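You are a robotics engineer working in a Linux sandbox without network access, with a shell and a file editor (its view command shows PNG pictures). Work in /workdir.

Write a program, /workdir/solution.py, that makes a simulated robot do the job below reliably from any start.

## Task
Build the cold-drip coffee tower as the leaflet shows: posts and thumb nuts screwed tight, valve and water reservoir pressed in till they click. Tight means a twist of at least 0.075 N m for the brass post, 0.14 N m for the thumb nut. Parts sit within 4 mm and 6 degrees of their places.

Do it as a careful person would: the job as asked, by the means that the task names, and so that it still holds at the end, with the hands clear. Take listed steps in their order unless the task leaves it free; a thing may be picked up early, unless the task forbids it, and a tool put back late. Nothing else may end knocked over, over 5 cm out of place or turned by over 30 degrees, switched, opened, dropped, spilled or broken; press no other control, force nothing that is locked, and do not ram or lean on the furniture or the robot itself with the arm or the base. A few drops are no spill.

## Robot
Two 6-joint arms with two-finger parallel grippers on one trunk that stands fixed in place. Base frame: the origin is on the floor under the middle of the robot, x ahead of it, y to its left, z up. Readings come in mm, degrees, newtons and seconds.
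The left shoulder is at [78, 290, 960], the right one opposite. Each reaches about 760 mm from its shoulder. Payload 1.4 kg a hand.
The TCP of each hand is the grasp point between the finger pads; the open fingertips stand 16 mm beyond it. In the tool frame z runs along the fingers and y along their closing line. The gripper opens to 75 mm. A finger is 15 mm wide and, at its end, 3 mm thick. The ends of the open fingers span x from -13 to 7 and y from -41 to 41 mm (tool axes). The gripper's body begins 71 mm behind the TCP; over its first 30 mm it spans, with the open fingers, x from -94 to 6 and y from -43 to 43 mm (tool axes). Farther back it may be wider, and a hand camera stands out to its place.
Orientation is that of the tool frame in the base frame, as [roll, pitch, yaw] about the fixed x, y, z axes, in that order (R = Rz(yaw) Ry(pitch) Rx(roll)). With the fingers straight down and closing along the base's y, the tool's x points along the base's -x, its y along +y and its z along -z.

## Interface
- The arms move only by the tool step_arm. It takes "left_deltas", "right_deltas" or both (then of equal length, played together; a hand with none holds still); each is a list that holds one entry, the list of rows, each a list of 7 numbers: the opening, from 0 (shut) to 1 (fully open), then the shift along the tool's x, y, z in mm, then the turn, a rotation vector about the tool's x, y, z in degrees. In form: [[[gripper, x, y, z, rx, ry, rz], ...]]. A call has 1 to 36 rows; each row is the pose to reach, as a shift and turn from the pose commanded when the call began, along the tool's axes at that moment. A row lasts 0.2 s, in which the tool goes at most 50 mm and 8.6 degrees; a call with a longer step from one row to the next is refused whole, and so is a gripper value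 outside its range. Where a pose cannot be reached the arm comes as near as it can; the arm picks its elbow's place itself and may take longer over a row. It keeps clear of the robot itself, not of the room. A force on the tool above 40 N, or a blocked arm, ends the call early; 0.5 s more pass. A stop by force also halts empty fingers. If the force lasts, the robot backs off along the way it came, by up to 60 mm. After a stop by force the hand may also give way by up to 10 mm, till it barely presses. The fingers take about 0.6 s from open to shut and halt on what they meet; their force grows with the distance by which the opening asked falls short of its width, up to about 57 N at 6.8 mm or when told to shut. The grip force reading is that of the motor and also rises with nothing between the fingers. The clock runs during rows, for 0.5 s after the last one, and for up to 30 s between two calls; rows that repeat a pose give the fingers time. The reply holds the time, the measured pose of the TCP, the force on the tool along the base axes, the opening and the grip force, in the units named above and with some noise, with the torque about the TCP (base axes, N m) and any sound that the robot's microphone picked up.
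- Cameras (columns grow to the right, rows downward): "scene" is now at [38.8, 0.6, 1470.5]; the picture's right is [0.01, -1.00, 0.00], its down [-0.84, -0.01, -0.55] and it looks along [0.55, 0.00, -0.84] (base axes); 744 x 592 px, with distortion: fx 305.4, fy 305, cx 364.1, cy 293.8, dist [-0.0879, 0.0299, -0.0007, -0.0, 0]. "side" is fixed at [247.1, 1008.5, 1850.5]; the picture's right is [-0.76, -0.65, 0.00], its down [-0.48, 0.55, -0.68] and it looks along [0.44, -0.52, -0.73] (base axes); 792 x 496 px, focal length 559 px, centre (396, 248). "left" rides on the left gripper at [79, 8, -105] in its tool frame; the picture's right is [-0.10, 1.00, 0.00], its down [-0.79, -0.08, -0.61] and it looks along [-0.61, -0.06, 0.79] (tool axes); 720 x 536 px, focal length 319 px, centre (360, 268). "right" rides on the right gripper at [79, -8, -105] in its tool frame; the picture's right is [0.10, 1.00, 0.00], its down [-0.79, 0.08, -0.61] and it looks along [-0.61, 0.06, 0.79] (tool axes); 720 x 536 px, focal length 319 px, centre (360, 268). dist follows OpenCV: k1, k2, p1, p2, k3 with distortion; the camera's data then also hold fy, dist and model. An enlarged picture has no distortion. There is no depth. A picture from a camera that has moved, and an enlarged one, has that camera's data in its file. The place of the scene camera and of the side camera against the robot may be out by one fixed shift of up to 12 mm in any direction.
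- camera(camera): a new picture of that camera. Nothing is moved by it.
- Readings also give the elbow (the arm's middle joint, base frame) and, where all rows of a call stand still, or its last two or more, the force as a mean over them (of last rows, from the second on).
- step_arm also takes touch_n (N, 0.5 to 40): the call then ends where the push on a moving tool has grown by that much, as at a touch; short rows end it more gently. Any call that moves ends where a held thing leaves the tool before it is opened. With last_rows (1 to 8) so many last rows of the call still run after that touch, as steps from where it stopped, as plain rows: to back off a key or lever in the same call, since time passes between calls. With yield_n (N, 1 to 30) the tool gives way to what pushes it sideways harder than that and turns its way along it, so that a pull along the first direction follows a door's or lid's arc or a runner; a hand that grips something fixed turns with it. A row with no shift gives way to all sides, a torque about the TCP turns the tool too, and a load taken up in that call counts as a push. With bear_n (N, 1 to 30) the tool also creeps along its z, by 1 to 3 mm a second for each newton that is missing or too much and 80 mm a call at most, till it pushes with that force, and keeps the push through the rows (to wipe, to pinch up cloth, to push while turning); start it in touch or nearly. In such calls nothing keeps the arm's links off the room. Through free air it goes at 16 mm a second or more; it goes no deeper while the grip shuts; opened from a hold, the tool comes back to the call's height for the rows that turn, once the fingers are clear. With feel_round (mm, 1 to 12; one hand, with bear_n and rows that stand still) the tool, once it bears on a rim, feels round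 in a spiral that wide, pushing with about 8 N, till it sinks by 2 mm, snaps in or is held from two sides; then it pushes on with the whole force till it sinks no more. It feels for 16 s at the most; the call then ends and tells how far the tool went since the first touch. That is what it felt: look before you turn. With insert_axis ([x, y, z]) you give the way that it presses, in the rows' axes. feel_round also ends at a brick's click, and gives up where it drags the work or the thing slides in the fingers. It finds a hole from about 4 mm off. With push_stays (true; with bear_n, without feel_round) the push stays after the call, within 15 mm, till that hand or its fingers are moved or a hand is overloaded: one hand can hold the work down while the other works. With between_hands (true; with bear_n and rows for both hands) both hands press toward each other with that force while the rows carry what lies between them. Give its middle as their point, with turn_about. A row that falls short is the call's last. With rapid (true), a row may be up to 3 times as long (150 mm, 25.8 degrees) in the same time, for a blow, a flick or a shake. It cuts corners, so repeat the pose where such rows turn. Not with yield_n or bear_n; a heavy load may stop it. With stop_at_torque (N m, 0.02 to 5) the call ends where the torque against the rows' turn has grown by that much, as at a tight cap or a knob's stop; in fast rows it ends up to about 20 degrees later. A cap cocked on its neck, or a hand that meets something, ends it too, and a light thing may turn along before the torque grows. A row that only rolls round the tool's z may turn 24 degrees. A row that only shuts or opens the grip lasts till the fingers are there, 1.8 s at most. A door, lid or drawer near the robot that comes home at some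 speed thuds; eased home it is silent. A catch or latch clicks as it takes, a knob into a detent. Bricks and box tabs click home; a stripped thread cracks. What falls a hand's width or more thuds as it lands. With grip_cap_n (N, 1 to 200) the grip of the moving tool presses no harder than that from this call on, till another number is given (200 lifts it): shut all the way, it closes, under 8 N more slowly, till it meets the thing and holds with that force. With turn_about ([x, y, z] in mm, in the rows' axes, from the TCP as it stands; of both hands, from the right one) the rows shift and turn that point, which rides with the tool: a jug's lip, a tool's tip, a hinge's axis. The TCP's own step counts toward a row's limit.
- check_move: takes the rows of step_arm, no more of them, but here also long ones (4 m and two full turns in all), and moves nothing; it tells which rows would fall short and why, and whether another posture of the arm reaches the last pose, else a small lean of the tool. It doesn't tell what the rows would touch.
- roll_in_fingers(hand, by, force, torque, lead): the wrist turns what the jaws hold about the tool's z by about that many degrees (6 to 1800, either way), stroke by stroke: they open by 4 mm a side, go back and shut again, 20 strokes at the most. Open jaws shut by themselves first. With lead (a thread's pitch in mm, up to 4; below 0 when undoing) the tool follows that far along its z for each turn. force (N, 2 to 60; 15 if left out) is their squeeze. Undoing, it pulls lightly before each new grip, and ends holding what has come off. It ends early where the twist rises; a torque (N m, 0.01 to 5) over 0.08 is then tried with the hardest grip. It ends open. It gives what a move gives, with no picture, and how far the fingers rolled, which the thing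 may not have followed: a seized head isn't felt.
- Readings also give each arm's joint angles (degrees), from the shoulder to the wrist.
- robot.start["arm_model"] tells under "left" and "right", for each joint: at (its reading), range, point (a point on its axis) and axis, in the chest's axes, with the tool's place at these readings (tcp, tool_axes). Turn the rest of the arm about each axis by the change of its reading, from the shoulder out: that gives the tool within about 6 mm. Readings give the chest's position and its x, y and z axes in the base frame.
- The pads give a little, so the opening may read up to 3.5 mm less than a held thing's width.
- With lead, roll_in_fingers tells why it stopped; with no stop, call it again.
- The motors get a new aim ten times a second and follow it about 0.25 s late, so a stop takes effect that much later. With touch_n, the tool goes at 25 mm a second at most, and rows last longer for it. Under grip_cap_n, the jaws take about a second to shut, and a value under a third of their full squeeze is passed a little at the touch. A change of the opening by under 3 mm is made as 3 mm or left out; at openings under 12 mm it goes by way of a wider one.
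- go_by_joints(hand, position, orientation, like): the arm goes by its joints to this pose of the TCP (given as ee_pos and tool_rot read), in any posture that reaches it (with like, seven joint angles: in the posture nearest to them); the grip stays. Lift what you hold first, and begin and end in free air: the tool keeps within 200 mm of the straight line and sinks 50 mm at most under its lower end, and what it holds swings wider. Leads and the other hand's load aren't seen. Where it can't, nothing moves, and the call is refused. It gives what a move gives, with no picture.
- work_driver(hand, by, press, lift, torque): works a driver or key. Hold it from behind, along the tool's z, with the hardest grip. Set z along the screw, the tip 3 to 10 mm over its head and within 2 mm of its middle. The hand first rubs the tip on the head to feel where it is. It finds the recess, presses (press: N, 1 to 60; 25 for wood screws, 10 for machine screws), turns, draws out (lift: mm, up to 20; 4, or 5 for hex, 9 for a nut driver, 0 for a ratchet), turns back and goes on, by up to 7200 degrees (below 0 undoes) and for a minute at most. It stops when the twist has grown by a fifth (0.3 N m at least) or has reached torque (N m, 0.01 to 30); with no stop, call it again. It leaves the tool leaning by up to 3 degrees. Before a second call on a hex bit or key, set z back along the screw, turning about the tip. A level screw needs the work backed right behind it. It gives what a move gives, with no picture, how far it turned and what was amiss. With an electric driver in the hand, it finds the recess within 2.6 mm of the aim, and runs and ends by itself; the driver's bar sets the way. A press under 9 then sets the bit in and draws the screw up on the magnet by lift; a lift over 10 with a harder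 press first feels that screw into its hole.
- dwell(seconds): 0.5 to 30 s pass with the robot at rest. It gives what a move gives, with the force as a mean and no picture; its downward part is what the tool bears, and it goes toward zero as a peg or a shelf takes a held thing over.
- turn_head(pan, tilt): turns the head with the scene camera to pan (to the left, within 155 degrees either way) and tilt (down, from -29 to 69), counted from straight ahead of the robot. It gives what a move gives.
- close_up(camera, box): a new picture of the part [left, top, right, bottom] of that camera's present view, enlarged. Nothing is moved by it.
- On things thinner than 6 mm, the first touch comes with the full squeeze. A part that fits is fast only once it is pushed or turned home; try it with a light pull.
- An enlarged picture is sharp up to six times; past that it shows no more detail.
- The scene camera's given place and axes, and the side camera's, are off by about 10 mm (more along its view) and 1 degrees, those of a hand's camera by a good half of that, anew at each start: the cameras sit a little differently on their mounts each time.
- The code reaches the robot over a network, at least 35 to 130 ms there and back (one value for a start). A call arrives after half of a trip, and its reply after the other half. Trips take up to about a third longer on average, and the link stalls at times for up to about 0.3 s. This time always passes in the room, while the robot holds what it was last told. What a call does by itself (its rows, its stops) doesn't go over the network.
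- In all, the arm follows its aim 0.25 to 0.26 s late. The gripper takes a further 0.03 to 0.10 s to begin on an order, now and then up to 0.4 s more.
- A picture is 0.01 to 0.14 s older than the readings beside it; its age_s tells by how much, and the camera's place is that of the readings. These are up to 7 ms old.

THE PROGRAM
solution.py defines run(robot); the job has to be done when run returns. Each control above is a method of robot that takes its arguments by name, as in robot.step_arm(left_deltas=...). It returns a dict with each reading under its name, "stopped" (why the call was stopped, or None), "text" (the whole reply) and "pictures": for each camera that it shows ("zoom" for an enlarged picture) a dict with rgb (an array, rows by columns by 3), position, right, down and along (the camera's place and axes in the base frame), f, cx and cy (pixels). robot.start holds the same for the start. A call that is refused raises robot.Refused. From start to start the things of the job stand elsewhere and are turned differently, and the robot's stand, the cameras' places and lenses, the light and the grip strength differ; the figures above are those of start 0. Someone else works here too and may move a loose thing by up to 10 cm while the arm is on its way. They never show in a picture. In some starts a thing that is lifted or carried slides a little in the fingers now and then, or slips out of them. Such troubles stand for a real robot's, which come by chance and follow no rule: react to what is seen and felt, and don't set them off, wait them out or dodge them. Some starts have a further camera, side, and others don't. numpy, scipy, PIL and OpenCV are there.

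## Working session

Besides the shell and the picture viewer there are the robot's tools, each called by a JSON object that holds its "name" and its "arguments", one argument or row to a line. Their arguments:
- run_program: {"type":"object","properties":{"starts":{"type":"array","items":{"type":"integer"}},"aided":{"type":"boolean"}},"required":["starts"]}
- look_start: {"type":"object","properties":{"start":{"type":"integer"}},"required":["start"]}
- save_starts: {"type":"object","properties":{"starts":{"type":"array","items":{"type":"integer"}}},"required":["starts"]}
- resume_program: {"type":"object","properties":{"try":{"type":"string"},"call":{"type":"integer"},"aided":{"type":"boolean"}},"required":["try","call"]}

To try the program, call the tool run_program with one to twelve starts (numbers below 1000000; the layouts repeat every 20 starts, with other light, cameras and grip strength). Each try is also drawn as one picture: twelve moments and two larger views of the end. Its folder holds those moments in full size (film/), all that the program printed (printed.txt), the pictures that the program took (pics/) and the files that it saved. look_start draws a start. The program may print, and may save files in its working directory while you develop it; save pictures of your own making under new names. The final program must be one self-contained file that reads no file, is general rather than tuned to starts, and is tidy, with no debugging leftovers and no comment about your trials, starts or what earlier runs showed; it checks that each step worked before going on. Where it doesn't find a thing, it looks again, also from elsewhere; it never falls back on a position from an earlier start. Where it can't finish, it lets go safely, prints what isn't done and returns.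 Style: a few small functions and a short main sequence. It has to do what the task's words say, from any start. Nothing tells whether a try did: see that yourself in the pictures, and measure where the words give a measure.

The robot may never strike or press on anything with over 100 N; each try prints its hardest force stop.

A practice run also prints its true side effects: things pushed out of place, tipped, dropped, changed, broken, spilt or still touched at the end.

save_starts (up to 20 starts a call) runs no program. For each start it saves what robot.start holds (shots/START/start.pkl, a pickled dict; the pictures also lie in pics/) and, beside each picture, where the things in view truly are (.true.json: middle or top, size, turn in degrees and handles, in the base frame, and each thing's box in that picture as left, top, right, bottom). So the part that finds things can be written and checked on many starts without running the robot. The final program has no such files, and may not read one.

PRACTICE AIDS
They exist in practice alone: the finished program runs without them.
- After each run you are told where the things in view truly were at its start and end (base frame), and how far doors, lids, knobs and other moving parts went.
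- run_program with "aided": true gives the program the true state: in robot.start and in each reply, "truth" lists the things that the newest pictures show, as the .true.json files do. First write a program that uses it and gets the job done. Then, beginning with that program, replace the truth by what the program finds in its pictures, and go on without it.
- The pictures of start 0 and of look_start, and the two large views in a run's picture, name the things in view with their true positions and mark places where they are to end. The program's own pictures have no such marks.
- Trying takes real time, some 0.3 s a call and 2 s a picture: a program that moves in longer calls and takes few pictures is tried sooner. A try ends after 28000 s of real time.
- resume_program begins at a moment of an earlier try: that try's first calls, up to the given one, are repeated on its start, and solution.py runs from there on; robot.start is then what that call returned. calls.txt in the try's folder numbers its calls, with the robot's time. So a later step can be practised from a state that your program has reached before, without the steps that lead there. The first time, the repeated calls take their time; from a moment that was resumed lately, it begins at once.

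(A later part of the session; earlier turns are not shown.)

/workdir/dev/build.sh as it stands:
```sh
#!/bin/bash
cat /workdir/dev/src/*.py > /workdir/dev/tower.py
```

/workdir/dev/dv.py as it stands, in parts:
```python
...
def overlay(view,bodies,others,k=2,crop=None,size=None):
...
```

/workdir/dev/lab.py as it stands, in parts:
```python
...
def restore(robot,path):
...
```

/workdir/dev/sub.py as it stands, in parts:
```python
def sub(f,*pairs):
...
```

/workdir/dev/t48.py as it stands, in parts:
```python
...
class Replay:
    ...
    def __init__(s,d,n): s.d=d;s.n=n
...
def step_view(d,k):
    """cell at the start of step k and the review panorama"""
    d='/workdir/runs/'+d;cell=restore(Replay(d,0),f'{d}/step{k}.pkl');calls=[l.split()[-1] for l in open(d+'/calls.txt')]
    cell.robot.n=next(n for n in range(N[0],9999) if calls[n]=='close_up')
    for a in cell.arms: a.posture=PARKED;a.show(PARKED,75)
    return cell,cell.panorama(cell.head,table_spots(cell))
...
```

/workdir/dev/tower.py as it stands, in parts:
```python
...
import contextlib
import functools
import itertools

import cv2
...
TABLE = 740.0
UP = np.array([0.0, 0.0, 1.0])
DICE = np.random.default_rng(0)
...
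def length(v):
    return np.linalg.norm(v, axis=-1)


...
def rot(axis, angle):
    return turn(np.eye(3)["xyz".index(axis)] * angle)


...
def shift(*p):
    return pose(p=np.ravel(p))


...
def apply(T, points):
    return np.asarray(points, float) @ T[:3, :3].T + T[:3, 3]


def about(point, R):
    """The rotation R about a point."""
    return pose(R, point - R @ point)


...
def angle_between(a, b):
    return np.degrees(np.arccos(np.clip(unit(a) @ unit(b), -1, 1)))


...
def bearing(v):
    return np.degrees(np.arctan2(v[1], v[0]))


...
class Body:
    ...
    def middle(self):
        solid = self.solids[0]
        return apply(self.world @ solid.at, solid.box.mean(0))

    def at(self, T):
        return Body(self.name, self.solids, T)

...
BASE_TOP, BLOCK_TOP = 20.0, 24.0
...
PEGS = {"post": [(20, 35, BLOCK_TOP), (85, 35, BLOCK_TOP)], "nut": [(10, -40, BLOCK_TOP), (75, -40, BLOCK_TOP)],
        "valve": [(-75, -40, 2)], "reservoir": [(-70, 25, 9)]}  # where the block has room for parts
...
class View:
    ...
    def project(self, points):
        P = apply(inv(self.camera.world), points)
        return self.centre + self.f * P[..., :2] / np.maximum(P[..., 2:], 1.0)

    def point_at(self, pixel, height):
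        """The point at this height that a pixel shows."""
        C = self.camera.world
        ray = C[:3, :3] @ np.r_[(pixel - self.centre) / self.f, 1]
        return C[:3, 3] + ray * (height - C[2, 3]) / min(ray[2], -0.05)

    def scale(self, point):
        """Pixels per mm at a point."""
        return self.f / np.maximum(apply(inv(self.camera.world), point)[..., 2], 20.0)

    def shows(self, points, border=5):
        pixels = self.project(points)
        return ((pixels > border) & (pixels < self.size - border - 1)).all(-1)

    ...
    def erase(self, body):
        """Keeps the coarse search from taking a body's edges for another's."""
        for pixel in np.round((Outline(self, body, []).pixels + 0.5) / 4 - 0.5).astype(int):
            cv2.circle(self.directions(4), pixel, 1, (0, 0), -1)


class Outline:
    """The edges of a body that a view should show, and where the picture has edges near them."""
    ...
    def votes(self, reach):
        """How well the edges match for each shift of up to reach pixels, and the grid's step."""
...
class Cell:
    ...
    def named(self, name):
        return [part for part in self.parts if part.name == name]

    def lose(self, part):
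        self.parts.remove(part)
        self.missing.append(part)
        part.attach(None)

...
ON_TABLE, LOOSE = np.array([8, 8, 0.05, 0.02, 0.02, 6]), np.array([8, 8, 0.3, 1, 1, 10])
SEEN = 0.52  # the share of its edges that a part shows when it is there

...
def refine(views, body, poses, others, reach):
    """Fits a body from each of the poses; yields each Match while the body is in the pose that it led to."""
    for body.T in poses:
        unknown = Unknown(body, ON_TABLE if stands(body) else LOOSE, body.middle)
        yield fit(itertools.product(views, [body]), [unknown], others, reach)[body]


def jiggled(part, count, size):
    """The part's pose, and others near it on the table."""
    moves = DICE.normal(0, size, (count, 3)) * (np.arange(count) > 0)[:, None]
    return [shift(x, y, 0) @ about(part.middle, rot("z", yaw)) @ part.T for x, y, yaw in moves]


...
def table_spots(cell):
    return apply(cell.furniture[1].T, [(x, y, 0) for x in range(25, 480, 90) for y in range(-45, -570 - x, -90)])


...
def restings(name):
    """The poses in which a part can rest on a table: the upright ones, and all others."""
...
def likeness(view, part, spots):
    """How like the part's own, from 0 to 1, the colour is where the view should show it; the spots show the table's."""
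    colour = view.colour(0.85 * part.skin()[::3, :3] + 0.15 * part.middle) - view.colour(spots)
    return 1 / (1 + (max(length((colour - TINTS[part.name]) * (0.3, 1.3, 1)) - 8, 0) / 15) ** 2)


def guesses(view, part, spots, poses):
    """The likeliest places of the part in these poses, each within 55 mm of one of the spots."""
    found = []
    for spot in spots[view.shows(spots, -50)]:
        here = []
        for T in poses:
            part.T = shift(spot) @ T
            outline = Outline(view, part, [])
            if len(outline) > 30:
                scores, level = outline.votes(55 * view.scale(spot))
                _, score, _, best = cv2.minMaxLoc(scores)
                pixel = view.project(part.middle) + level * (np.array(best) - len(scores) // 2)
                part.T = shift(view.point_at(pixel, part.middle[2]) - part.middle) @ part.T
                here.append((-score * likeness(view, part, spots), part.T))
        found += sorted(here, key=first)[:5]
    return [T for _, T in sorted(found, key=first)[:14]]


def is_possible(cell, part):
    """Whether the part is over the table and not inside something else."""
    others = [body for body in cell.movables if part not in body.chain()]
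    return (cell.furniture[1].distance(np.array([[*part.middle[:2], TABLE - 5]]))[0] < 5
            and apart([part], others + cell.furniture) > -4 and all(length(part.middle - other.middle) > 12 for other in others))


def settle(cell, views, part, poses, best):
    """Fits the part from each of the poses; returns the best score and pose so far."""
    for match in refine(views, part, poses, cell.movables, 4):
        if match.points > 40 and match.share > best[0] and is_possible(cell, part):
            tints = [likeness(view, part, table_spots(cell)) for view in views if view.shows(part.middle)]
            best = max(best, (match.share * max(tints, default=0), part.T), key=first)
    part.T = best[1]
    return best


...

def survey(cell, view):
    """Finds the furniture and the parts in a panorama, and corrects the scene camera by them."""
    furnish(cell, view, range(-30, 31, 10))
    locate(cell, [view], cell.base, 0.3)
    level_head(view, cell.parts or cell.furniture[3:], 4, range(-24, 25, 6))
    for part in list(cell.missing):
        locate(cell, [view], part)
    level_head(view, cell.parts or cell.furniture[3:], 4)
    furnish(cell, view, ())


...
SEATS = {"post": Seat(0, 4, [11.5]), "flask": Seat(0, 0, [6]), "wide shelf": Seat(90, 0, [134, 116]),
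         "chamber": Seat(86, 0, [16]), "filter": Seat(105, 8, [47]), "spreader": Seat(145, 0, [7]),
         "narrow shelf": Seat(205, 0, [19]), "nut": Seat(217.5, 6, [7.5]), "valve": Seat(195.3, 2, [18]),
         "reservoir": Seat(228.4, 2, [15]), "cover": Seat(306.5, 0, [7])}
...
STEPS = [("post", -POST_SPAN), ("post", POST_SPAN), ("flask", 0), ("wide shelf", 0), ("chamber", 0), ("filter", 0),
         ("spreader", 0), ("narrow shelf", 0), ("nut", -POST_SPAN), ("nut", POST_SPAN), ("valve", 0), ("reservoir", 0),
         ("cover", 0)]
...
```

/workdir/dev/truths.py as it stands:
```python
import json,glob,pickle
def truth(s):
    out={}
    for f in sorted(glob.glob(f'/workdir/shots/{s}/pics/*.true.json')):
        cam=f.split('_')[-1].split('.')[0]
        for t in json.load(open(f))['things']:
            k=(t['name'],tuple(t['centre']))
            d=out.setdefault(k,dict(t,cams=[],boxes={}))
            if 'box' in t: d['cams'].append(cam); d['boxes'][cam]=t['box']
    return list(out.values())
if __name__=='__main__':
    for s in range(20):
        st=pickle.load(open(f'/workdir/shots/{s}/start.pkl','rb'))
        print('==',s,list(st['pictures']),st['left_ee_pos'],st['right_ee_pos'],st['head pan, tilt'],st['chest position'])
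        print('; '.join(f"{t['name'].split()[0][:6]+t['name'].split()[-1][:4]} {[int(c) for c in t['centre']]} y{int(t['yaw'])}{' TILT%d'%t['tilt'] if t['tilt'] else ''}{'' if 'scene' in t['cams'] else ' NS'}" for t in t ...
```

```bash
cd /workdir/dev; cat t48.py; echo ------; cat lab.py; echo ------; cat exp3.py; echo -----; cat sv.sh; cat sub.py; ls ../runs/031_start52 | head -30
```

```text
from lab import *
import json,glob,lab
lab.note=lambda *a:None
class Replay:
    """serves the saved pictures of a run from a call on"""
    Refused=Exception
    def __init__(s,d,n): s.d=d;s.n=n
    def close_up(s,**k):
        s.n+=1;p=f'{s.d}/pics/{s.n+1:03d}_zoom.png';j=json.load(open(p[:-3]+'json'));j['rgb']=cv2.imread(p)[...,::-1]
        return dict(pictures=dict(zoom=j))
def step_view(d,k):
    """cell at the start of step k and the review panorama"""
    d='/workdir/runs/'+d;cell=restore(Replay(d,0),f'{d}/step{k}.pkl');calls=[l.split()[-1] for l in open(d+'/calls.txt')]
    cell.robot.n=next(n for n in range(N[0],9999) if calls[n]=='close_up')
    for a in cell.arms: a.posture=PARKED;a.show(PARKED,75)
    return cell,cell.panorama(cell.head,table_spots(cell))
if __name__=='__main__':
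    tiles=[]
    for d,ks,kk in (('031_start52',(0,4,5),6),('030_start50',(0,3),3),('030_start45',(0,),3)):
        T=restore(None,f'/workdir/runs/{d}/step{kk}.pkl').named('reservoir')[0].T
        for k in ks:
            cell,v=step_view(d,k);p=[b for b in cell.parts+cell.missing if b.name=='reservoir'][0]
            m=next(refine([v],p,[T],cell.movables,4));sp=table_spots(cell)
            print(d,k,m,likeness(v,p,sp),v.colour(0.85 * p.skin()[::3, :3] + 0.15 * p.middle) - v.colour(sp),TINTS['reservoir'],is_possible(cell,p),apart([p],cell.furniture),p.middle)
            u=v.project(p.middle).astype(int);c=lambda im:cv2.resize(im[u[1]-110:u[1]+110,u[0]-110:u[0]+110],None,fx=1.1,fy=1.1)
            tiles.append(np.vstack([c(v.rgb[...,::-1]),c(overlay(v,[p],cell.movables,1))]))
    cv2.imwrite('/tmp/a.png',np.hstack(tiles))
------
"""dev harness: logging, overlays, state pickles"""
from dv import *
import tower,time,os,traceback
LOG=[];N=[0]
class Spy:
    def __init__(s,robot): s.r=robot;s.start=robot.start;s.Refused=robot.Refused;s.truth=robot.start.get('truth');s.t=robot.start.get('time_s',0)
    def __getattr__(s,k):
        def f(**a):
            r=getattr(s.r,k)(**a);N[0]+=1;s.last=r
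            if r.get('truth'): s.truth=r['truth']
            if 'time_s' in r: s.t=r['time_s']
            if r.get('stopped'): print(f'[{N[0]}] STOPPED',r['stopped'])
            for key in r:
                if 'sound' in key or 'hear' in key: print(f'[{N[0]}]',key,r[key])
            return r
        return f
def state(cell):
    B=cell.parts+cell.furniture+[b for a in cell.arms for b in (a.hand,)]
    ix=lambda b:None if b not in B else B.index(b)
    return dict(n=N[0],head=cell.head.T,parts=[(b.name,b.T,ix(b.parent)) for b in cell.parts],furn=[(b.name,b.world) for b in cell.furniture],
      extra={k:v for k,v in vars(cell).items() if isinstance(v,(int,float,str,np.ndarray))},
      arms=[dict({k:v for k,v in vars(a).items() if isinstance(v,(float,int,np.ndarray)) or k=='samples'},cam=a.camera.T,fr=a.frame.T,held=ix(a.held)) for a in cell.arms])
def save(cell,tag):
    pickle.dump(dict(state(cell),start={k:v for k,v in cell.robot.start.items() if k!='pictures'},lens={c:dict(p,rgb=p['rgb'].shape) for c,p in cell.robot.start['pictures'].items()}),open(f'{tag}.pkl','wb'))
    print(f'{tag}@{N[0]} w{time.time()-T0:.0f}',end=' ')
class Fake:
    Refused=Exception;t=0
def restore(robot,path):
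    S=pickle.load(open(path,'rb'));robot=robot or Fake()
    robot.start=dict(S['start'],pictures={c:dict(p,rgb=np.zeros(p['rgb'],np.uint8)) for c,p in S['lens'].items()})
    cell=Cell(robot);cell.head.T=S['head'];N[0]=S['n'];vars(cell).update(S['extra'])
    cell.parts=[]
    for n,T,_ in S['parts']:
        b=next(b for b in cell.missing if b.name==n);b.T=T;cell.missing.remove(b);cell.parts.append(b)
    cell.furniture=[Body(n,FURNITURE.get(n,TRUNK),T) for n,T in S['furn']]
    B=cell.parts+cell.furniture+[a.hand for a in cell.arms]
    for b,(_,_,p) in zip(cell.parts,S['parts']): b.parent=None if p is None else B[p]
    for a,d in zip(cell.arms,S['arms']):
        d=dict(d);a.camera.T=d.pop('cam');a.frame.T=d.pop('fr');h=d.pop('held');vars(a).update(d);a.held=None if h is None else B[h];a.show(a.posture,a.gap)
    return cell
T0=time.time()
_step=Arm.step
def step(a,rows,**o):
    r=_step(a,rows,**o);n=a.name
    LOG.append(dict(n=N[0],t=r['time_s'],arm=n,rows=len(rows),cmd=a.command,read=a.reading,j=np.delete(r[n+'_joint angles'],2),pos=r[n+'_ee_pos'],way=a.way.copy(),gap=a.gap,hand=a.hand.world,F=r.get(n+'_mean force',r[n+'_wrist_force']),M=r[n+'_ft_torque'],grip=r[n+'_finger_force']))
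    l=LOG[-1]
    with open('moves.txt','a') as f: print(l['n'],l['t'],n[0],len(rows),'p',l['hand'][:3,3].round(1),'lag',None if l['cmd'] is None else l['cmd']-l['read'],''.join('-0+'[int(w)+1] for w in a.way),'bias',np.r_[a.sag,a.drag],'gap',a.gap,l['grip'],'F',l['F'],l['M'],file=f)
    return r
Arm.step=step
_refit=Cell.refit
def refit(cell,views,freedoms,*a,**k):
    before={b:b.T.copy() for b in freedoms};hands=[x.hand.world for x in cell.arms];S=state(cell)
    m=_refit(cell,views,freedoms,*a,**k)
    with open('moves.txt','a') as f:
        print(N[0],'LOOK %.2f'%agreement(m),[v.camera.name for v in views],*[f'{x.name} {x.hand.world[:3,3]-h[:3,3]} {length(turn_vector(x.hand.world@inv(h))):.2f}' for x,h in zip(cell.arms,hands) if x.camera in [v.camera for v in views]],
          *[f'| {b.name} {m[b].points},{m[b].share:.2f} {b.T[:3,3]-T[:3,3]} {turn_vector(b.T@inv(T))}' for b,T in before.items() if b in m],file=f)
    for i,v in enumerate(views):
        cv2.imwrite(f'v{N[0]:04d}{v.camera.name[0]}{i}.jpg',overlay(v,cell.parts,cell.movables,1),[1,88])
    return m
Cell.refit=refit
def true_cell(robot,run):
    cell=Cell(robot)
    for a in cell.arms: a.follow(densely([a.posture,PARKED],40),75)
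    D,cell.parts,cam,V=world(run);cell.head.T=cam.T
    m=([t for t in truth(int(run.split('start')[1])) if 'menu' in t['name']]+[dict(centre=[380,611],yaw=-104)])[0]
    T=pose(rot('z',m['yaw']+98),(*m['centre'][:2],TABLE))@shift(-84,-217,0)
    cell.furniture+=[Body(n,s,T) for n,s in FURNITURE.items()]
    return cell
def tell(cell,*names):
    print('   truth',[(NAME[t['name']],t['centre'],t['yaw'],t['tilt']) for t in cell.robot.truth or [] if NAME.get(t['name']) in names])
def guarded(f):
    def run(robot):
        try: f(Spy(robot))
        except Exception: print(traceback.format_exc()[-900:])
        pickle.dump(LOG,open('log.pkl','wb'))
    return run
def raw(a,Q,**k):
    o=inv(forward(a.side,a.command));rows=[]
    for q in Q:
        a.command=q;s=o@forward(a.side,q);rows.append([*s[:3,3],*turn_vector(s)])
    return a.step(rows,**k)
def direct(cell,part,goal,lift,arms=None):
    best=(np.inf,)
    for a in arms or cell.arms:
        for g in sorted(grips(part.name),key=lambda g:g.cost):
            if g.cost+4>best[0]: break
            c2,r2=find_reach(cell,a,part,goal,g,lift,8)
            if r2 is None: continue
            c1,r1=find_reach(cell,a,part,part.world,g,35,8)
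            if c1+c2+g.cost<best[0]: best=(c1+c2+g.cost,r1,r2)
    return best
def desc(r): return f'{r.arm.name} w{r.grip.width} at{r.grip.tool[:3,3].round()} head {bearing(r.tool[:3,2]):.0f} dip {angle_between(r.tool[:3,2],UP)-90:.0f}'
def look3(cell,a,point,free):
    return cell.refit([cell.view(a.camera),cell.view(a.partner.camera,point,80),cell.view(cell.head,point,100)],free)
def upright(part,goal):
    return pose(swing(part.world[:3,2],UP)@part.world[:3,:3],goal[:3,3])
def where(part,goal): return f'off {part.world[:3,3]-goal[:3,3]} tilt {angle_between(part.world[:3,2],UP):.1f}'
START=int(os.getcwd().split('start')[-1]) if 'start' in os.getcwd() else None
def latest(tag,start=None):
    import glob;return sorted(glob.glob(f'/workdir/runs/*_start{start or START}/{tag}.pkl'))[-1]
def note(*a):
    with open('moves.txt','a') as f: print(N[0],'##',*a,file=f)
_off=tower.off_seat
def off_seat(cell,part,x):
    r=_off(cell,part,x);note(part.name,'aside %.1f height %.1f turned %.1f'%r);return r
tower.off_seat=off_seat
_stroke=tower.stroke
def stroke(sw,p,*a):
    t=_stroke(sw,p,*a);note('twist %.2f'%t,np.ptp(sw.headings),sw.grip.width,*(truth_of(CELL[0],p) if WATCH else ()));return t
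tower.stroke=stroke;CELL=[];WATCH=[]
def truth_of(cell,p):
    cell.view(cell.head);out=[]
    for n in {'base':0,'post':0,p.name:0}:
        t=min((t for t in cell.robot.truth or [] if NAME.get(t['name'])==n),key=lambda t:length(t['centre']-p.middle),default=None)
        if t: out+=[n,*(t['centre'][:2] if n=='base' else t['centre'][2:]),t['yaw'],t['tilt'] or '']
    return out
_plan=tower.plan_grips
def plan_grips(cell,p,*a):
    t=time.process_time();plan=_plan(cell,p,*a)
    note('PLAN',p.name,'%.1fs'%(time.process_time()-t),plan and [(r.arm.name,round(r.cost),r.grip.width,round(r.grip.tool[2,3]),round(angle_between(r.grip.tool[:3,2],UP)-90)) for r in plan]);return plan
tower.plan_grips=plan_grips
def pano(s):
    d=os.path.dirname(latest('park',s));cell=restore(None,d+'/park.pkl')
    v=View(dict(rgb=cv2.imread(d+'/pano.png')[...,::-1],f=1400,cx=1050,cy=965),cell.head)
    tr=pickle.load(open(d+'/truth.pkl','rb'))
    return cell,v,tr
------
"""whole job under the harness; conf.py: FROM (step to resume at, None = whole), TO"""
from lab import *
import lab,re,conf
KNOWN=set()
_get=Spy.__getattr__
def get(s,k):
    f=_get(s,k)
    def g(**a):
        r=f(**a)
        for line in r['text'].splitlines():
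            key=re.sub(r'[-\d.]+','',line)[:60]
            if key not in KNOWN or re.search('sound|click|thud|crack|hear|left the|slid',line):
                KNOWN.add(key)
                with open('odd.txt','a') as o: print(N[0],k,line[:300],file=o)
        return r
    return g
Spy.__getattr__=get
def report(cell,name):
    if not cell.robot.truth: return
    cell.view(cell.head);b=[t for t in cell.robot.truth if NAME.get(t['name'])=='base']
    for t in cell.robot.truth:
        if NAME.get(t['name'])==name and b and length(np.subtract(t['centre'],b[0]['centre'])[:2])<100: print(name,(rot('z',-b[0]['yaw'])@np.subtract(t['centre'],[*b[0]['centre'][:2],0])).round().astype(int),t['tilt'] or '',end='')
    print(end='| ')
_do=tower.do_step
def do_step(cell,name,x,*a):
    k=STEPS.index((name,x));save(cell,f'step{k}');note('STEP',k,name)
    if k>=conf.TO: raise SystemError('stop')
    WATCH[:]=[1] if name in conf.WATCH and cell.robot.truth else [];CELL[:]=[cell]
    _do(cell,name,x,*a);report(cell,name)
tower.do_step=do_step
_init=Trouble.__init__
def init(s,*a):
    _init(s,*a);note('TROUBLE',*a,[f.name for f in traceback.extract_stack()[-7:-1]])
Trouble.__init__=init
@guarded
def run(robot):
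    k=conf.FROM
    if k is not None:
        cell=restore(robot,getattr(conf,'STATE',None) or latest(f'step{k}'));tower.Cell=lambda r:cell;tower.get_ready=lambda c:None;tower.STEPS=STEPS[k:]
    tower.run(robot)
-----
export OMP_NUM_THREADS=1 OPENBLAS_NUM_THREADS=1
echo $@ | xargs -n1 -P2 python t32.py 2>&1 | grep -v '^  ' | sed -E 's/([a-z]{2})[a-z ]* 0\.([0-9]+);/\1\2/g; s/  +/ /g'
def sub(f,*pairs):
    import glob
    p=glob.glob(f'/workdir/dev/src/{f}*')[0] if f[0].isdigit() else '/workdir/dev/'+f;s=open(p).read()
    for a,b in zip(pairs[::2],pairs[1::2]):
        if isinstance(a,tuple):
            i=s.index(a[0]);j=s.index(a[1],i+1) if a[1] else len(s);s=s[:i]+b+s[j:]
        else:
            assert s.count(a)==1,(s.count(a),a);s=s.replace(a,b)
    open(p,'w').write(s)
    import os;os.system('/workdir/dev/build.sh')
calls.txt
film
film.png
log.pkl
moves.txt
odd.txt
pics
printed.txt
solution.py
step0.pkl
step1.pkl
step10.pkl
step11.pkl
step12.pkl
step2.pkl
step3.pkl
step4.pkl
step5.pkl
step6.pkl
step7.pkl
step8.pkl
step9.pkl
v0020l0.jpg
v0022l0.jpg
v0024l0.jpg
v0026l0.jpg
v0028l0.jpg
v0030l0.jpg
v0037r0.jpg
v0039r0.jpg
```

```bash
cd /workdir/dev; export OMP_NUM_THREADS=1 OPENBLAS_NUM_THREADS=1; head -3 ../runs/031_start52/calls.txt; sed -n 45,56p ../runs/031_start52/calls.txt
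python - <<'E'
s=open('t48.py').read()
s=s.replace("def __init__(s,d,n): s.d=d;s.n=n","def __init__(s,d,n): s.d=d;s.n=n;s.files=sorted(glob.glob(d+'/pics/*_zoom.png'),key=lambda p:int(os.path.basename(p).split('_')[0]))")
s=s.replace("s.n+=1;p=f'{s.d}/pics/{s.n+1:03d}_zoom.png';","p=s.files[s.n];s.n+=1;")
s=s.replace("cell.robot.n=next(n for n in range(N[0],9999) if calls[n]=='close_up')","cell.robot.n=calls[:N[0]].count('close_up')")
open('t48.py','w').write(s)
E
ls ../runs/031_start52/pics | grep -c zoom.png; grep -c close_up ../runs/031_start52/calls.txt; time python t48.py; cat t32.py; du -sh ../runs; df -h /workdir | tail -1
```

```text
1 3.2 s step_arm
2 6.0 s step_arm
3 6.1 s close_up
45 79.7 s camera
46 82.5 s step_arm
47 82.6 s camera
48 86.7 s step_arm
49 86.7 s close_up
50 86.8 s close_up
51 86.9 s close_up
52 86.9 s close_up
53 87.0 s close_up
54 87.0 s close_up
55 102.4 s step_arm
56 102.4 s close_up
400
400
031_start52 0 Match(points=233, share=np.float64(0.6366076776357477)) 1.0 [ 22.35   1.24 -31.13] (19, 2, -24) True 2.7064408467497287 [ 707.5 -150.2  772.3]
031_start52 4 Match(points=233, share=np.float64(0.6560204646038135)) 1.0 [ 18.23   1.3  -31.4 ] (19, 2, -24) True 2.702508887478757 [ 707.31 -150.15  772.3 ]
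031_start52 5 Match(points=233, share=np.float64(0.654387710330687)) 1.0 [ 18.44   1.89 -31.33] (19, 2, -24) True 2.7047904393241424 [ 707.58 -150.26  772.3 ]
030_start50 0 Match(points=330, share=np.float64(0.5056589377300935)) 1.0 [ 13.16  -0.76 -28.61] (19, 2, -24) True 1.0857307279977704 [ 533.89 -234.48  768.63]
030_start50 3 Match(points=330, share=np.float64(0.5066280908112857)) 1.0 [ 14.18  -0.95 -28.56] (19, 2, -24) True 1.0860488654799383 [ 533.61 -234.48  768.63]
030_start45 0 Match(points=365, share=np.float64(0.5373672075890322)) 1.0 [  8.57   1.28 -22.08] (19, 2, -24) True 1.4263930970423644 [360.78 158.53 768.97]
from lab import *
from t30 import alltruth
C=pickle.load(open('truecams.pkl','rb'))
for s in map(int,sys.argv[1:]):
    cell,v,tr=pano(s);tr=alltruth(s,tr);t=time.time()
    survey(cell,v)
    G=C[s][0]@inv(cell.head.T)   # map -> true
    err=[(min(length(apply(G,p.middle)[:2]-t['centre'][:2]) for t in tr+[dict(name='parts block',centre=np.zeros(3))] if NAME.get(t['name'])==p.name),p.name) for p in cell.parts]
    m=[apply(inv(G@cell.furniture[1].T),t['centre'])[:2].round() for t in tr if t['name']=='menu stand']
    print(f'\n{s} {time.time()-t:.0f}s missing',[p.name for p in cell.missing],[(n,int(e+.5)) for e,n in err if 2.5<e<400],'dz %.1f'%(apply(G,cell.base.middle)-cell.base.middle)[2],'rot',turn_vector(G),'menu',*m,*[np.r_[(T:=inv(cell.furniture[1].T)@b.T)[:2,3],bearing(T[:,0])].round() for b in cell.furniture[3:]])
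    cv2.imwrite(f'/workdir/pics/sv{s}.jpg',overlay(v,cell.parts+cell.furniture[3:],cell.parts,1))
    os.makedirs('cells',exist_ok=True)
    with contextlib.redirect_stdout(None): save(cell,f'cells/{s}')
    if os.environ.get('FALSE'):
        for n in list(SHAPES)[2:]: locate(cell,v,n,1)
        print('\nfalse')
5.6G	../runs
/dev/vda        252G  7.2G   74G   9% /
real	0m2.995s
user	0m2.696s
sys	0m0.350s
```

View /tmp/a.png

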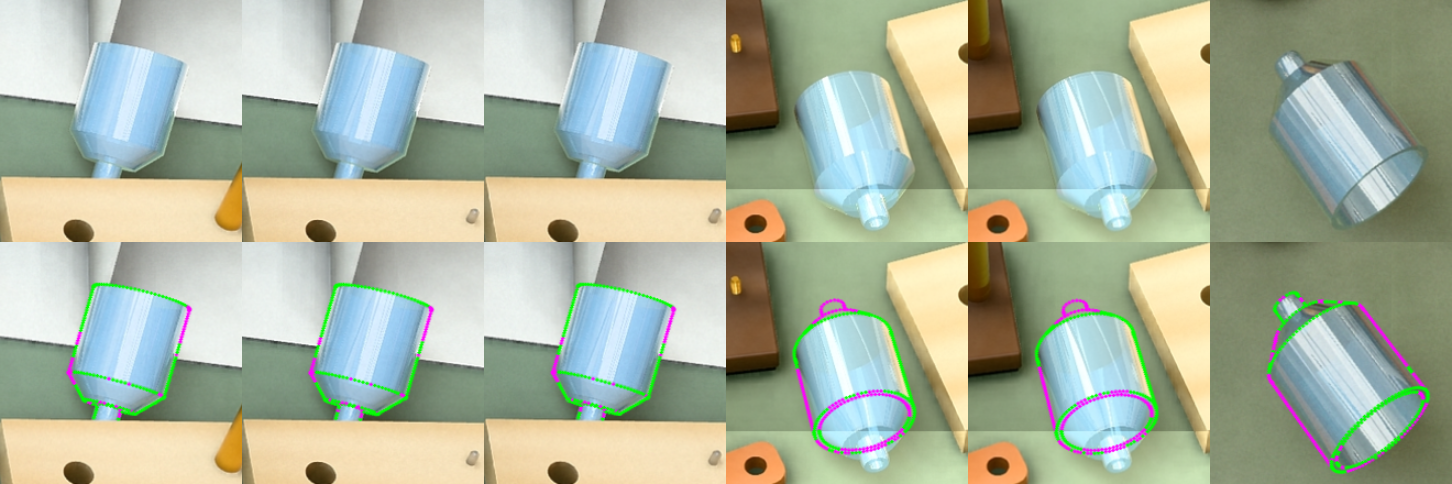

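```bash
cd /workdir/dev; export OMP_NUM_THREADS=1 OPENBLAS_NUM_THREADS=1; cat t30.py | head -20; cat dv.py | head -60; cat > t49.py <<'E'
from t48 import *
for d,k,kk in (('031_start52',0,6),('030_start50',0,3),('030_start45',0,3)):
    T=restore(None,f'/workdir/runs/{d}/step{kk}.pkl').named('reservoir')[0].T
    cell,v=step_view(d,k);p=[b for b in cell.parts+cell.missing if b.name=='reservoir'][0]
    if p in cell.parts: cell.lose(p)
    p.T=T;mid=p.middle;pix=v.project(mid)
    for b in cell.parts: v.erase(b)
    t=time.time();G=guesses(v,p,table_spots(cell),restings('reservoir')[1]);print(d,'%.1fs'%(time.time()-t))
    print(' guesses',[(int(length(p.middle-mid)),int(bearing(p.T[:,2])),int(angle_between(p.T[:3,2],UP)),round(float(m.share),2)) for m in refine([v],p,G,cell.movables,4)])
    P=[]
    for R in restings('reservoir')[1]:
        p.T=R;P.append(shift(v.point_at(pix,TABLE+p.middle[2])-p.middle)@R)
    for reach in (4,10):
        t=time.time()
        r=sorted([(round(float(m.share),2),int(length(p.middle-mid)),int(bearing(p.T[:,2])),int(angle_between(p.T[:3,2],UP))) for m in refine([v],p,P,cell.movables,reach)])[::-1]
        print(' all',reach,'%.1fs'%(time.time()-t),r[:7])
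E
python t49.py
```

```text
from lab import *
def alltruth(s,tr):
    out=list(tr)
    for t in truth(s%20):
        if not any(o['name']==t['name'] and length(np.subtract(o['centre'],t['centre']))<20 for o in out if 'centre' in o and 'centre' in t): out.append(t)
    return out
def find_table(view):
    step=4;x,y=np.mgrid[-100:1300:step,-1100:1100:step]
    px=view.project(np.dstack([x,y,TABLE+0*x]));red=np.clip(lookup(view.lab,px[...,0],px[...,1])[...,1],-8,8)
    rim=np.vstack([along(a,b,step) for a,b in zip(RIM,RIM[1:])]);best=(-np.inf,)
    for yaw in np.arange(-60,60,1.5):
        t=np.zeros((220,300),np.float32)
        for off in (-14,-10,-6,-2,2,6,10,14):
            P=(rim[:,:3]+off*np.cross(rim[:,3:],UP)+[0,350,0])@rot('z',yaw).T
            np.add.at(t,tuple(np.round(P[:,:2]/step+[110,150]).astype(int).clip(0,[219,299]).T),np.sign(off))
        sc=cv2.matchTemplate(cv2.copyMakeBorder(red,60,0,0,0,0),t,cv2.TM_CCORR);i,j=np.unravel_index(sc.argmax(),sc.shape)
        if sc.max()>best[0]: best=(sc.max(),pose(rot('z',yaw),(x[i+50,0],y[0,j+150],TABLE))@shift(0,350,0))
    return best
RIM=np.array([(100,0,0),(0,0,0),(0,-546,0),(300,-848,0)],float)
if __name__=='__main__':
"""offline helpers"""
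import pickle,sys,cv2,numpy as np
sys.path.insert(0,'/workdir/dev')
from tower import *
np.set_printoptions(precision=2,suppress=True,linewidth=170)
NAME={'drip tower base':'base','wide-holed shelf':'wide shelf','narrow-holed shelf':'narrow shelf','coffee flask':'flask','amber brewing chamber':'chamber','steel filter':'filter','drip spreader':'spreader','reservoir cover':'cover','brass post':'post','thumb nut':'nut','drip valve':'valve','water reservoir':'reservoir','parts block':'block'}
def load(run):
    D=pickle.load(open(f'/workdir/runs/{run}/data.pkl','rb'))
    for d in D: d['path']=f'/workdir/runs/{run}/'+d['file']
    return D,pickle.load(open(f'/workdir/runs/{run}/truth.pkl','rb'))
def pic(d): return dict(d['pic'],rgb=cv2.imread(d['path'])[...,::-1])
def true_body(t):
    n=NAME[t['name']]
    R=rot('z',t['yaw'])@rot('y',t['tilt'])
    return Body(n,SHAPES[n],pose(R,t['centre'])@shift(0,0,-t['size'][2]/2))
def overlay(view,bodies,others,k=2,crop=None,size=None):
    im=cv2.resize(view.rgb[...,::-1],None,fx=k,fy=k,interpolation=cv2.INTER_CUBIC)
    px=[]
    for b in bodies:
        o=Outline(view,b,others)
        if len(o)<3: continue
        o.match_each(1.2);t=o.errors(.9)[2]
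        if crop is b: px=o.pixels
        for p,w in zip(o.pixels,t):
            c=tuple(int(x) for x in np.round(((p+.5)*k-.5)*8))
            cv2.circle(im,c,8,(0,255,0) if w>.4 else (255,0,255),-1,cv2.LINE_AA,3)
    if len(px):
        lo,hi=px.min(0),px.max(0);c=(lo+hi)/2*k;r=(hi-lo).max()*k/2+12*k
        im=cv2.getRectSubPix(im,(int(2*r),int(2*r)),tuple(c))
    if size: im=cv2.resize(im,(size,int(size*im.shape[0]/im.shape[1])),interpolation=cv2.INTER_AREA)
    return im
def mosaic(ims,cols,out):
    h=max(i.shape[0] for i in ims);w=max(i.shape[1] for i in ims)
    W=np.zeros((h*((len(ims)+cols-1)//cols),w*cols,3),np.uint8)
    for k,i in enumerate(ims): W[k//cols*h:k//cols*h+i.shape[0],k%cols*w:k%cols*w+i.shape[1]]=i
    cv2.imwrite('/workdir/pics/'+out,W)
SIDE={'left':1,'right':-1}
def readT(r,h): return pose(Rotation.from_euler('xyz',r[h+'_tool_rot'],degrees=True).as_matrix(),r[h+'_ee_pos'])
BLOCKS={'006_start13':([569,-290,757],-89),'006_start1':([496,-222,757],-96),'006_start10':([539,-398,757],-92)}
def world(run):
    D,tr=load(run)
    B=[true_body(t) for t in tr if t['name'] in NAME and t['name']!='parts block']
    B.append(true_body(dict(name='parts block',centre=BLOCKS[run][0],yaw=BLOCKS[run][1],tilt=0,size=[0,0,34])))
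    cam=Body('cam',T=given_pose(D[1]['pic']))
    V=[View(pic(d),cam) for d in D if d['tag'] in NAME]
    fit(itertools.product(V,B),[Unknown(cam,[10,10,10,1,1,1])],B,25)
    for b in B:
        if abs(b.T[2,2])<.5:
            best=None;T0=b.T.copy();m=b.middle
            for a in range(0,360,15):
                b.T=about(m,rot('z',a))@T0
                s=np.mean([o.votes(5)[0].max() for o in (Outline(v,b,[]) for v in V) if len(o)>30])
                if best is None or s>best[0]: best=(s,b.T.copy(),a)
            b.T=best[1]
    U=[Unknown(cam,[10,10,10,1,1,1])]+[Unknown(b,[.5,.5,.3,.1,.1,.5] if b.T[2,2]>.5 else [1,1,.3,.1,.1,20],b.middle) for b in B]
    fit(itertools.product(V,B),U,B,4)
    return D,B,cam,V
from truths import truth
def undist(p):
    K=np.array([[p['f'],0,p['cx']-.5],[0,p['fy'],p['cy']-.5],[0,0,1]]);K2=K.copy();K2[1,1]=p['f']
031_start52 8.4s
 guesses [(25, 165, 52, 0.35), (30, 165, 52, 0.36), (78, 92, 90, 0.25), (33, -100, 90, 0.34), (30, 135, 52, 0.28), (34, 165, 89, 0.3), (135, 176, 52, 0.17), (76, 91, 90, 0.22), (259, -86, 54, 0.49), (275, 150, 52, 0.25), (71, 164, 90, 0.24), (258, -86, 54, 0.48), (121, 175, 53, 0.12), (205, -118, 89, 0.11)]
 all 4 1.3s [(0.56, 1, -9, 52), (0.47, 1, -4, 53), (0.38, 4, -11, 89), (0.38, 1, 166, 53), (0.33, 5, 0, 89), (0.32, 4, 10, 52), (0.27, 6, -118, 51)]
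 all 10 1.8s [(0.52, 1, -10, 52), (0.47, 1, -4, 53), (0.38, 4, -11, 89), (0.38, 1, 166, 52), (0.33, 5, 0, 89), (0.29, 10, 179, 52), (0.27, 2, 13, 52)]
030_start50 8.4s
 guesses [(28, -12, 89, 0.43), (1, 168, 88, 0.37), (19, -68, 179, 0.25), (4, 163, 52, 0.28), (4, 166, 52, 0.26), (397, 136, 52, 0.19), (5, 164, 52, 0.27), (16, 167, 52, 0.25), (29, -14, 89, 0.4), (0, 169, 88, 0.38), (2, 178, 89, 0.3), (169, 77, 91, 0.23), (28, -2, 89, 0.36), (222, 163, 52, 0.14)]
 all 4 1.3s [(0.38, 1, 167, 88), (0.3, 2, 178, 89), (0.28, 4, 179, 52), (0.28, 3, -150, 90), (0.28, 2, 75, 91), (0.26, 18, -69, 179), (0.25, 5, 165, 52)]
 all 10 1.8s [(0.39, 0, 169, 88), (0.3, 2, 178, 89), (0.28, 8, 91, 90), (0.28, 4, 179, 52), (0.28, 2, 75, 91), (0.27, 3, -150, 90), (0.26, 5, 165, 52)]
030_start45 8.6s
 guesses [(0, -132, 90, 0.42), (7, -150, 52, 0.23), (6, -135, 52, 0.24), (26, 59, 89, 0.21), (411, 87, 91, 0.55), (1, -132, 90, 0.42), (0, -121, 89, 0.33), (28, 49, 89, 0.32), (28, 61, 52, 0.29), (411, 87, 91, 0.55), (730, 150, 53, 0.24), (5, -138, 52, 0.29), (457, 179, 52, 0.13), (7, -150, 52, 0.26)]
 all 4 1.4s [(0.42, 0, -132, 90), (0.34, 0, -121, 89), (0.29, 5, -137, 53), (0.27, 4, 165, 52), (0.25, 14, -59, 179), (0.25, 5, -29, 89), (0.25, 4, 106, 53)]
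 all 10 2.0s [(0.42, 0, -132, 90), (0.29, 1, -119, 89), (0.27, 18, -119, 179), (0.27, 4, 165, 52), (0.26, 6, 104, 52), (0.25, 8, -150, 52), (0.24, 5, -30, 89)]
```

```bash
cd /workdir/dev; export OMP_NUM_THREADS=1 OPENBLAS_NUM_THREADS=1; cat > t49.py <<'E'
from t48 import *
tiles=[]
for d,k,kk in (('031_start52',0,6),('030_start50',0,3),('030_start45',0,3)):
    T=restore(None,f'/workdir/runs/{d}/step{kk}.pkl').named('reservoir')[0].T
    cell,v=step_view(d,k);p=[b for b in cell.parts+cell.missing if b.name=='reservoir'][0]
    if p in cell.parts: cell.lose(p)
    p.T=T;c0=apply(T,(0,0,56))
    for flip in (0,180):
        p.T=about(c0,rot('z',flip))@T;best=(0,p.T);tr=[]
        for size in (6,3,2,2,2,1,1):
            best=settle(cell,[v],p,jiggled(p,12,size),best);tr.append(round(float(best[0]),2))
        print(d,flip,tr,p.middle,bearing(p.T[:,2]),v.grain)
        u=v.project(p.middle).astype(int);c=lambda im:cv2.resize(im[u[1]-110:u[1]+110,u[0]-110:u[0]+110],None,fx=2,fy=2,interpolation=cv2.INTER_CUBIC)
        if flip==(180 if '50' in d else 0): tiles.append(np.vstack([c(v.rgb[...,::-1]),overlay(v,[p],cell.movables,2)[2*u[1]-220:2*u[1]+220,2*u[0]-220:2*u[0]+220]]))
cv2.imwrite('/tmp/a.png',np.hstack(tiles))
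E
python t49.py
```

```text
031_start52 0 [0.65, 0.65, 0.65, 0.65, 0.65, 0.65, 0.65] [ 707.56 -150.23  772.3 ] -7.721563893292921 0.34398034
031_start52 180 [0.41, 0.42, 0.42, 0.42, 0.42, 0.42, 0.42] [ 741.68 -155.72  772.29] 166.53576628977655 0.34398034
030_start50 0 [0.51, 0.51, 0.51, 0.51, 0.51, 0.51, 0.51] [ 533.98 -234.52  768.51] 171.22651397874594 0.27667785
030_start50 180 [0.72, 0.73, 0.73, 0.73, 0.73, 0.73, 0.73] [ 505.26 -230.13  768.64] -8.588746455004708 0.27667785
030_start45 0 [0.54, 0.55, 0.55, 0.55, 0.55, 0.55, 0.55] [360.76 158.55 769.01] -129.3837632859016 0.40702257
030_start45 180 [0.35, 0.35, 0.35, 0.35, 0.35, 0.35, 0.35] [343.64 135.75 768.89] 49.6999412877657 0.40702257
```

View /tmp/a.png

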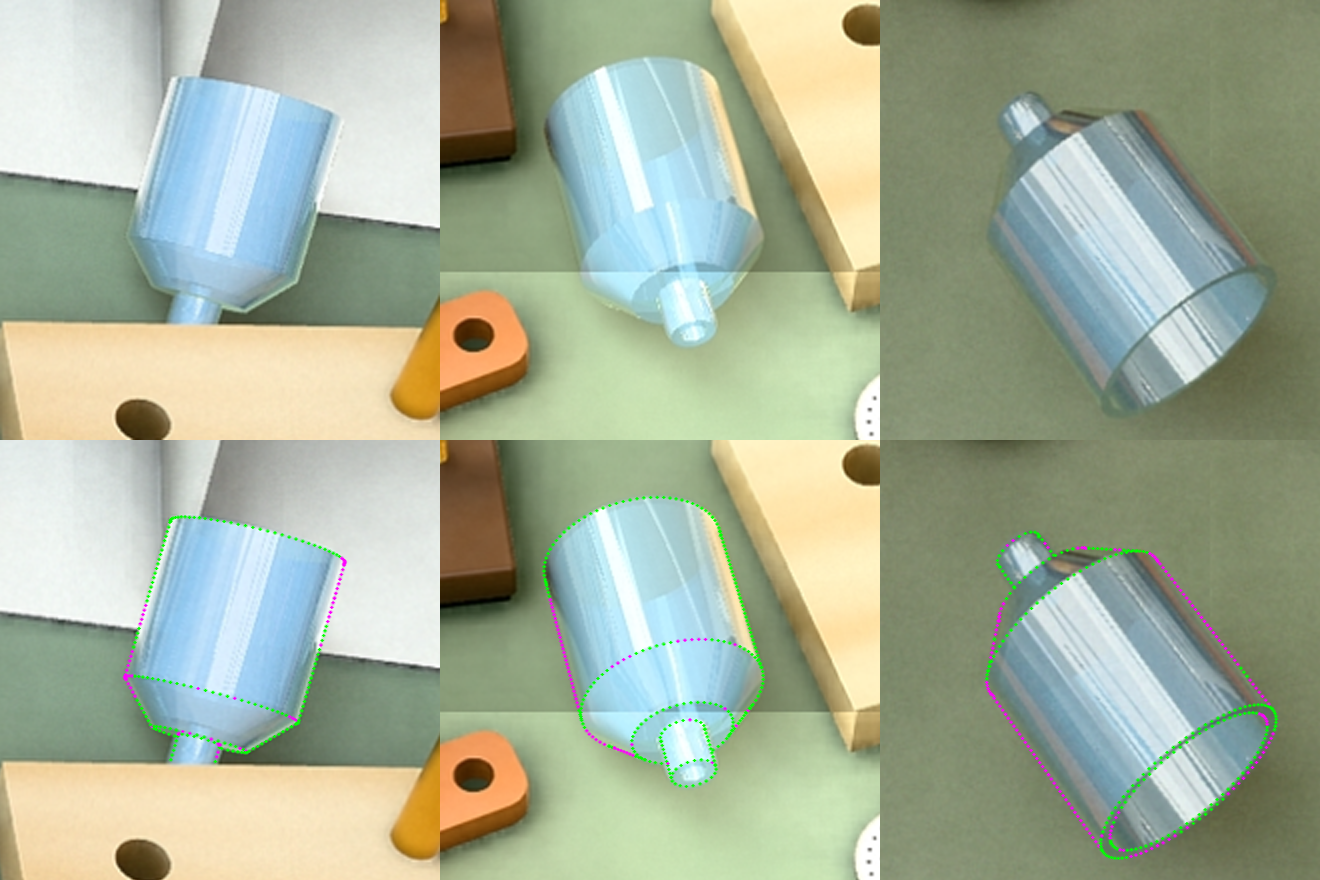

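```bash
cd /workdir/dev; export OMP_NUM_THREADS=1 OPENBLAS_NUM_THREADS=1; python - <<'E'
from sub import sub
sub('60',('def guesses(','def is_possible'),'''def guesses(cell, view, part, spots, poses, each):
    """The likeliest places of the part in these poses: so many for each of the spots, within 55 mm of it."""
    found, table = [], table_spots(cell)
    for spot in spots[view.shows(spots, -50)]:
        here = []
        for T in poses:
            part.T = shift(spot) @ T
            outline = Outline(view, part, [])
            if len(outline) > 30:
                scores, level = outline.votes(55 * view.scale(spot))
                _, score, _, best = cv2.minMaxLoc(scores)
                pixel = view.project(part.middle) + level * (np.array(best) - len(scores) // 2)
                part.T = shift(view.point_at(pixel, part.middle[2]) - part.middle) @ part.T
                here.append((score * likeness(view, part, table), part.T))
        found += heapq.nlargest(each, here, first)
    return [T for _, T in heapq.nlargest(30, found, first)]


''',('def settle(','def survey('),'''def rate(cell, views, part, poses):
    """Fits the part from each of the poses; yields the score and the pose of each fit that is possible."""
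    for match in refine(views, part, poses, cell.movables, 4):
        if match.points > 40 and match.share > 0.2 and is_possible(cell, part):
            tints = [likeness(view, part, table_spots(cell)) for view in views if view.shows(part.middle)]
            yield match.share * max(tints, default=0), part.T


def settle(cell, views, part, poses, best):
    """Fits the part from the poses, and from near the most promising ones; returns the best score and pose so far."""
    for found in heapq.nlargest(4, rate(cell, views, part, poses), first):
        for size in (6, 3, 2) if max(best[0], found[0]) < SURE else ():
            found = max([found, *rate(cell, views, part, jiggled(part.at(found[1]), 10, size))], key=first)
        best = max(best, found, key=first)
    part.T = best[1]
    return best


def locate(cell, views, part, enough=SEEN):
    """Looks for a missing part: where it was, on the block, in the tower, and then all over the table."""
    places = [] if part.T is None else [part.T]
    places += [cell.block.T @ shift(peg) for peg in PEGS.get(part.name, []) if cell.block in cell.parts]
    places += [cell.base.T @ shift(x, 0, BASE_TOP + sum(SEATS[name][:1 + (name != "filter")]))
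               for name, x in STEPS if name == part.name and cell.base in cell.parts]
    best = settle(cell, views, part, places, (0, part.T))
    for poses, each in itertools.product(restings(part.name), (5, 30)):
        if best[0] < SURE and (each == 5 or best[0]):
            spots = table_spots(cell) if each == 5 else np.array([[*part.middle[:2], TABLE]])
            best = settle(cell, views, part, [T for view in views for T in guesses(cell, view, part, spots, poses, each)], best)
    if best[0] > enough:
        cell.missing.remove(part)
        cell.parts.append(part)
        for view in views:
            view.erase(part)
    return best[0]


''','SEEN = 0.52  # the share of its edges that a part shows when it is there','SEEN, SURE = 0.52, 0.64  # the share of its edges that a part shows when it is there, and that ends the search',
'''    """The part's pose, and others near it on the table."""
    moves = DICE.normal(0, size, (count, 3)) * (np.arange(count) > 0)[:, None]
    return [shift(x, y, 0) @ about(part.middle, rot("z", yaw)) @ part.T for x, y, yaw in moves]''',
'''    """Poses near the part's own on the table."""
    return [shift(x, y, 0) @ about(part.middle, rot("z", yaw)) @ part.T for x, y, yaw in DICE.normal(0, size, (count, 3))]''')
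sub('10','import functools\n','import functools\nimport heapq\n')
s=open('lab.py').read()
s+='''_locate=tower.locate
def locate(cell,views,part,*a):
    r=_locate(cell,views,part,*a);print(part.name,round(r,2),end='; ');return r
tower.locate=locate
'''
open('lab.py','w').write(s)
E
cat > t49.py <<'E'
from t48 import *
for d in sys.argv[1:]:
  cell,v=step_view(d,0)
  old={}
  for n in ('valve','reservoir'):
    p=[b for b in cell.parts+cell.missing if b.name==n][0]
    if p in cell.parts: cell.lose(p)
    old[p]=p.middle;p.T=None
  for b in cell.parts: v.erase(b)
  print(d,end=' ')
  for p in old:
    t=time.time();locate(cell,[v],p);print('%.0fs'%(time.time()-t),round(length(p.middle-old[p])),round(bearing(p.T[:,2])),round(angle_between(p.T[:3,2],UP)),end=' | ')
  print()
E
echo 031_start52 030_start50 030_start45 030_start44 031_start51 031_start55 028_start41 028_start53 028_start54 | xargs -n1 -P2 python t49.py
```

```text
030_start44 valve 0.74; 0s 0 142 1 | reservoir 0.81; 0s 0 -81 0 | 
031_start51 valve 0.86; 13s 0 33 90 | reservoir 0.81; 16s 1 -165 55 | 
030_start45 valve 0.72; 13s 0 -127 90 | reservoir 0.54; 24s 0 -129 90 | 
028_start41 valve 0.86; 12s 0 135 90 | reservoir 0.77; 0s 0 17 0 | 
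031_start55 valve 0.88; 12s 0 -145 90 | reservoir 0.76; 15s 0 102 89 | 
028_start53 valve 0.84; 12s 0 104 90 | reservoir 0.74; 0s 0 -51 0 | Traceback (most recent call last):
  File "/workdir/dev/t49.py", line 8, in <module>
    old[p]=p.middle;p.T=None
           ^^^^^^^^
  File "/workdir/dev/tower.py", line 349, in middle
    return apply(self.world @ solid.at, solid.box.mean(0))
                 ~~~~~~~~~~~^~~~~~~~~~
ValueError: matmul: Input operand 0 does not have enough dimensions (has 0, gufunc core with signature (n?,k),(k,m?)->(n?,m?) requires 1)
Traceback (most recent call last):
  File "/workdir/dev/t49.py", line 8, in <module>
    old[p]=p.middle;p.T=None
           ^^^^^^^^
  File "/workdir/dev/tower.py", line 349, in middle
    return apply(self.world @ solid.at, solid.box.mean(0))
                 ~~~~~~~~~~~^~~~~~~~~~
ValueError: matmul: Input operand 0 does not have enough dimensions (has 0, gufunc core with signature (n?,k),(k,m?)->(n?,m?) requires 1)
Traceback (most recent call last):
  File "/workdir/dev/t49.py", line 8, in <module>
    old[p]=p.middle;p.T=None
           ^^^^^^^^
  File "/workdir/dev/tower.py", line 349, in middle
    return apply(self.world @ solid.at, solid.box.mean(0))
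                 ~~~~~~~~~~~^~~~~~~~~~
ValueError: matmul: Input operand 0 does not have enough dimensions (has 0, gufunc core with signature (n?,k),(k,m?)->(n?,m?) requires 1)
```

```bash
cd /workdir/dev; export OMP_NUM_THREADS=1 OPENBLAS_NUM_THREADS=1; python - <<'E'
from sub import sub
sub('60','''def locate(''','''def search(cell, views, part, poses, best):
    """Looks for the part in these poses all over the table, and then more closely round the likeliest place."""
    spots = table_spots(cell)
    for each in (5, 30):
        if best[0] < SURE:
            best = settle(cell, views, part, [T for view in views for T in guesses(cell, view, part, spots, poses, each)], best)
            spots = np.array([[*part.middle[:2], TABLE]]) if best[0] else spots[:0]
    return best


def locate(''',('    for poses, each in itertools.product(restings','    if best[0] > enough'),'''    for poses in restings(part.name):
        best = search(cell, views, part, poses, best)
''')
E
sed -i 's/old\[p\]=p.middle;/old[p]=np.zeros(3) if p.T is None else p.middle;/' t49.py
echo 031_start52 030_start50 028_start54 | xargs -n1 -P2 python t49.py; cp -r cells cells_v2; (time bash sv.sh $(seq 20 39) > sv_all.txt) 2> sv_time.txt &
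sleep 1
```

```text
031_start52 valve 0.77; 13s 0 -107 90 | reservoir 0.64; 16s 1058 -8 53 | 
030_start50 valve 0.79; 13s 0 -150 90 | reservoir 0.72; 17s 948 -9 90 | 
028_start54 valve 0.38; 18s 1132 -96 0 | reservoir 0.71; 19s 0 -112 90 | 
```

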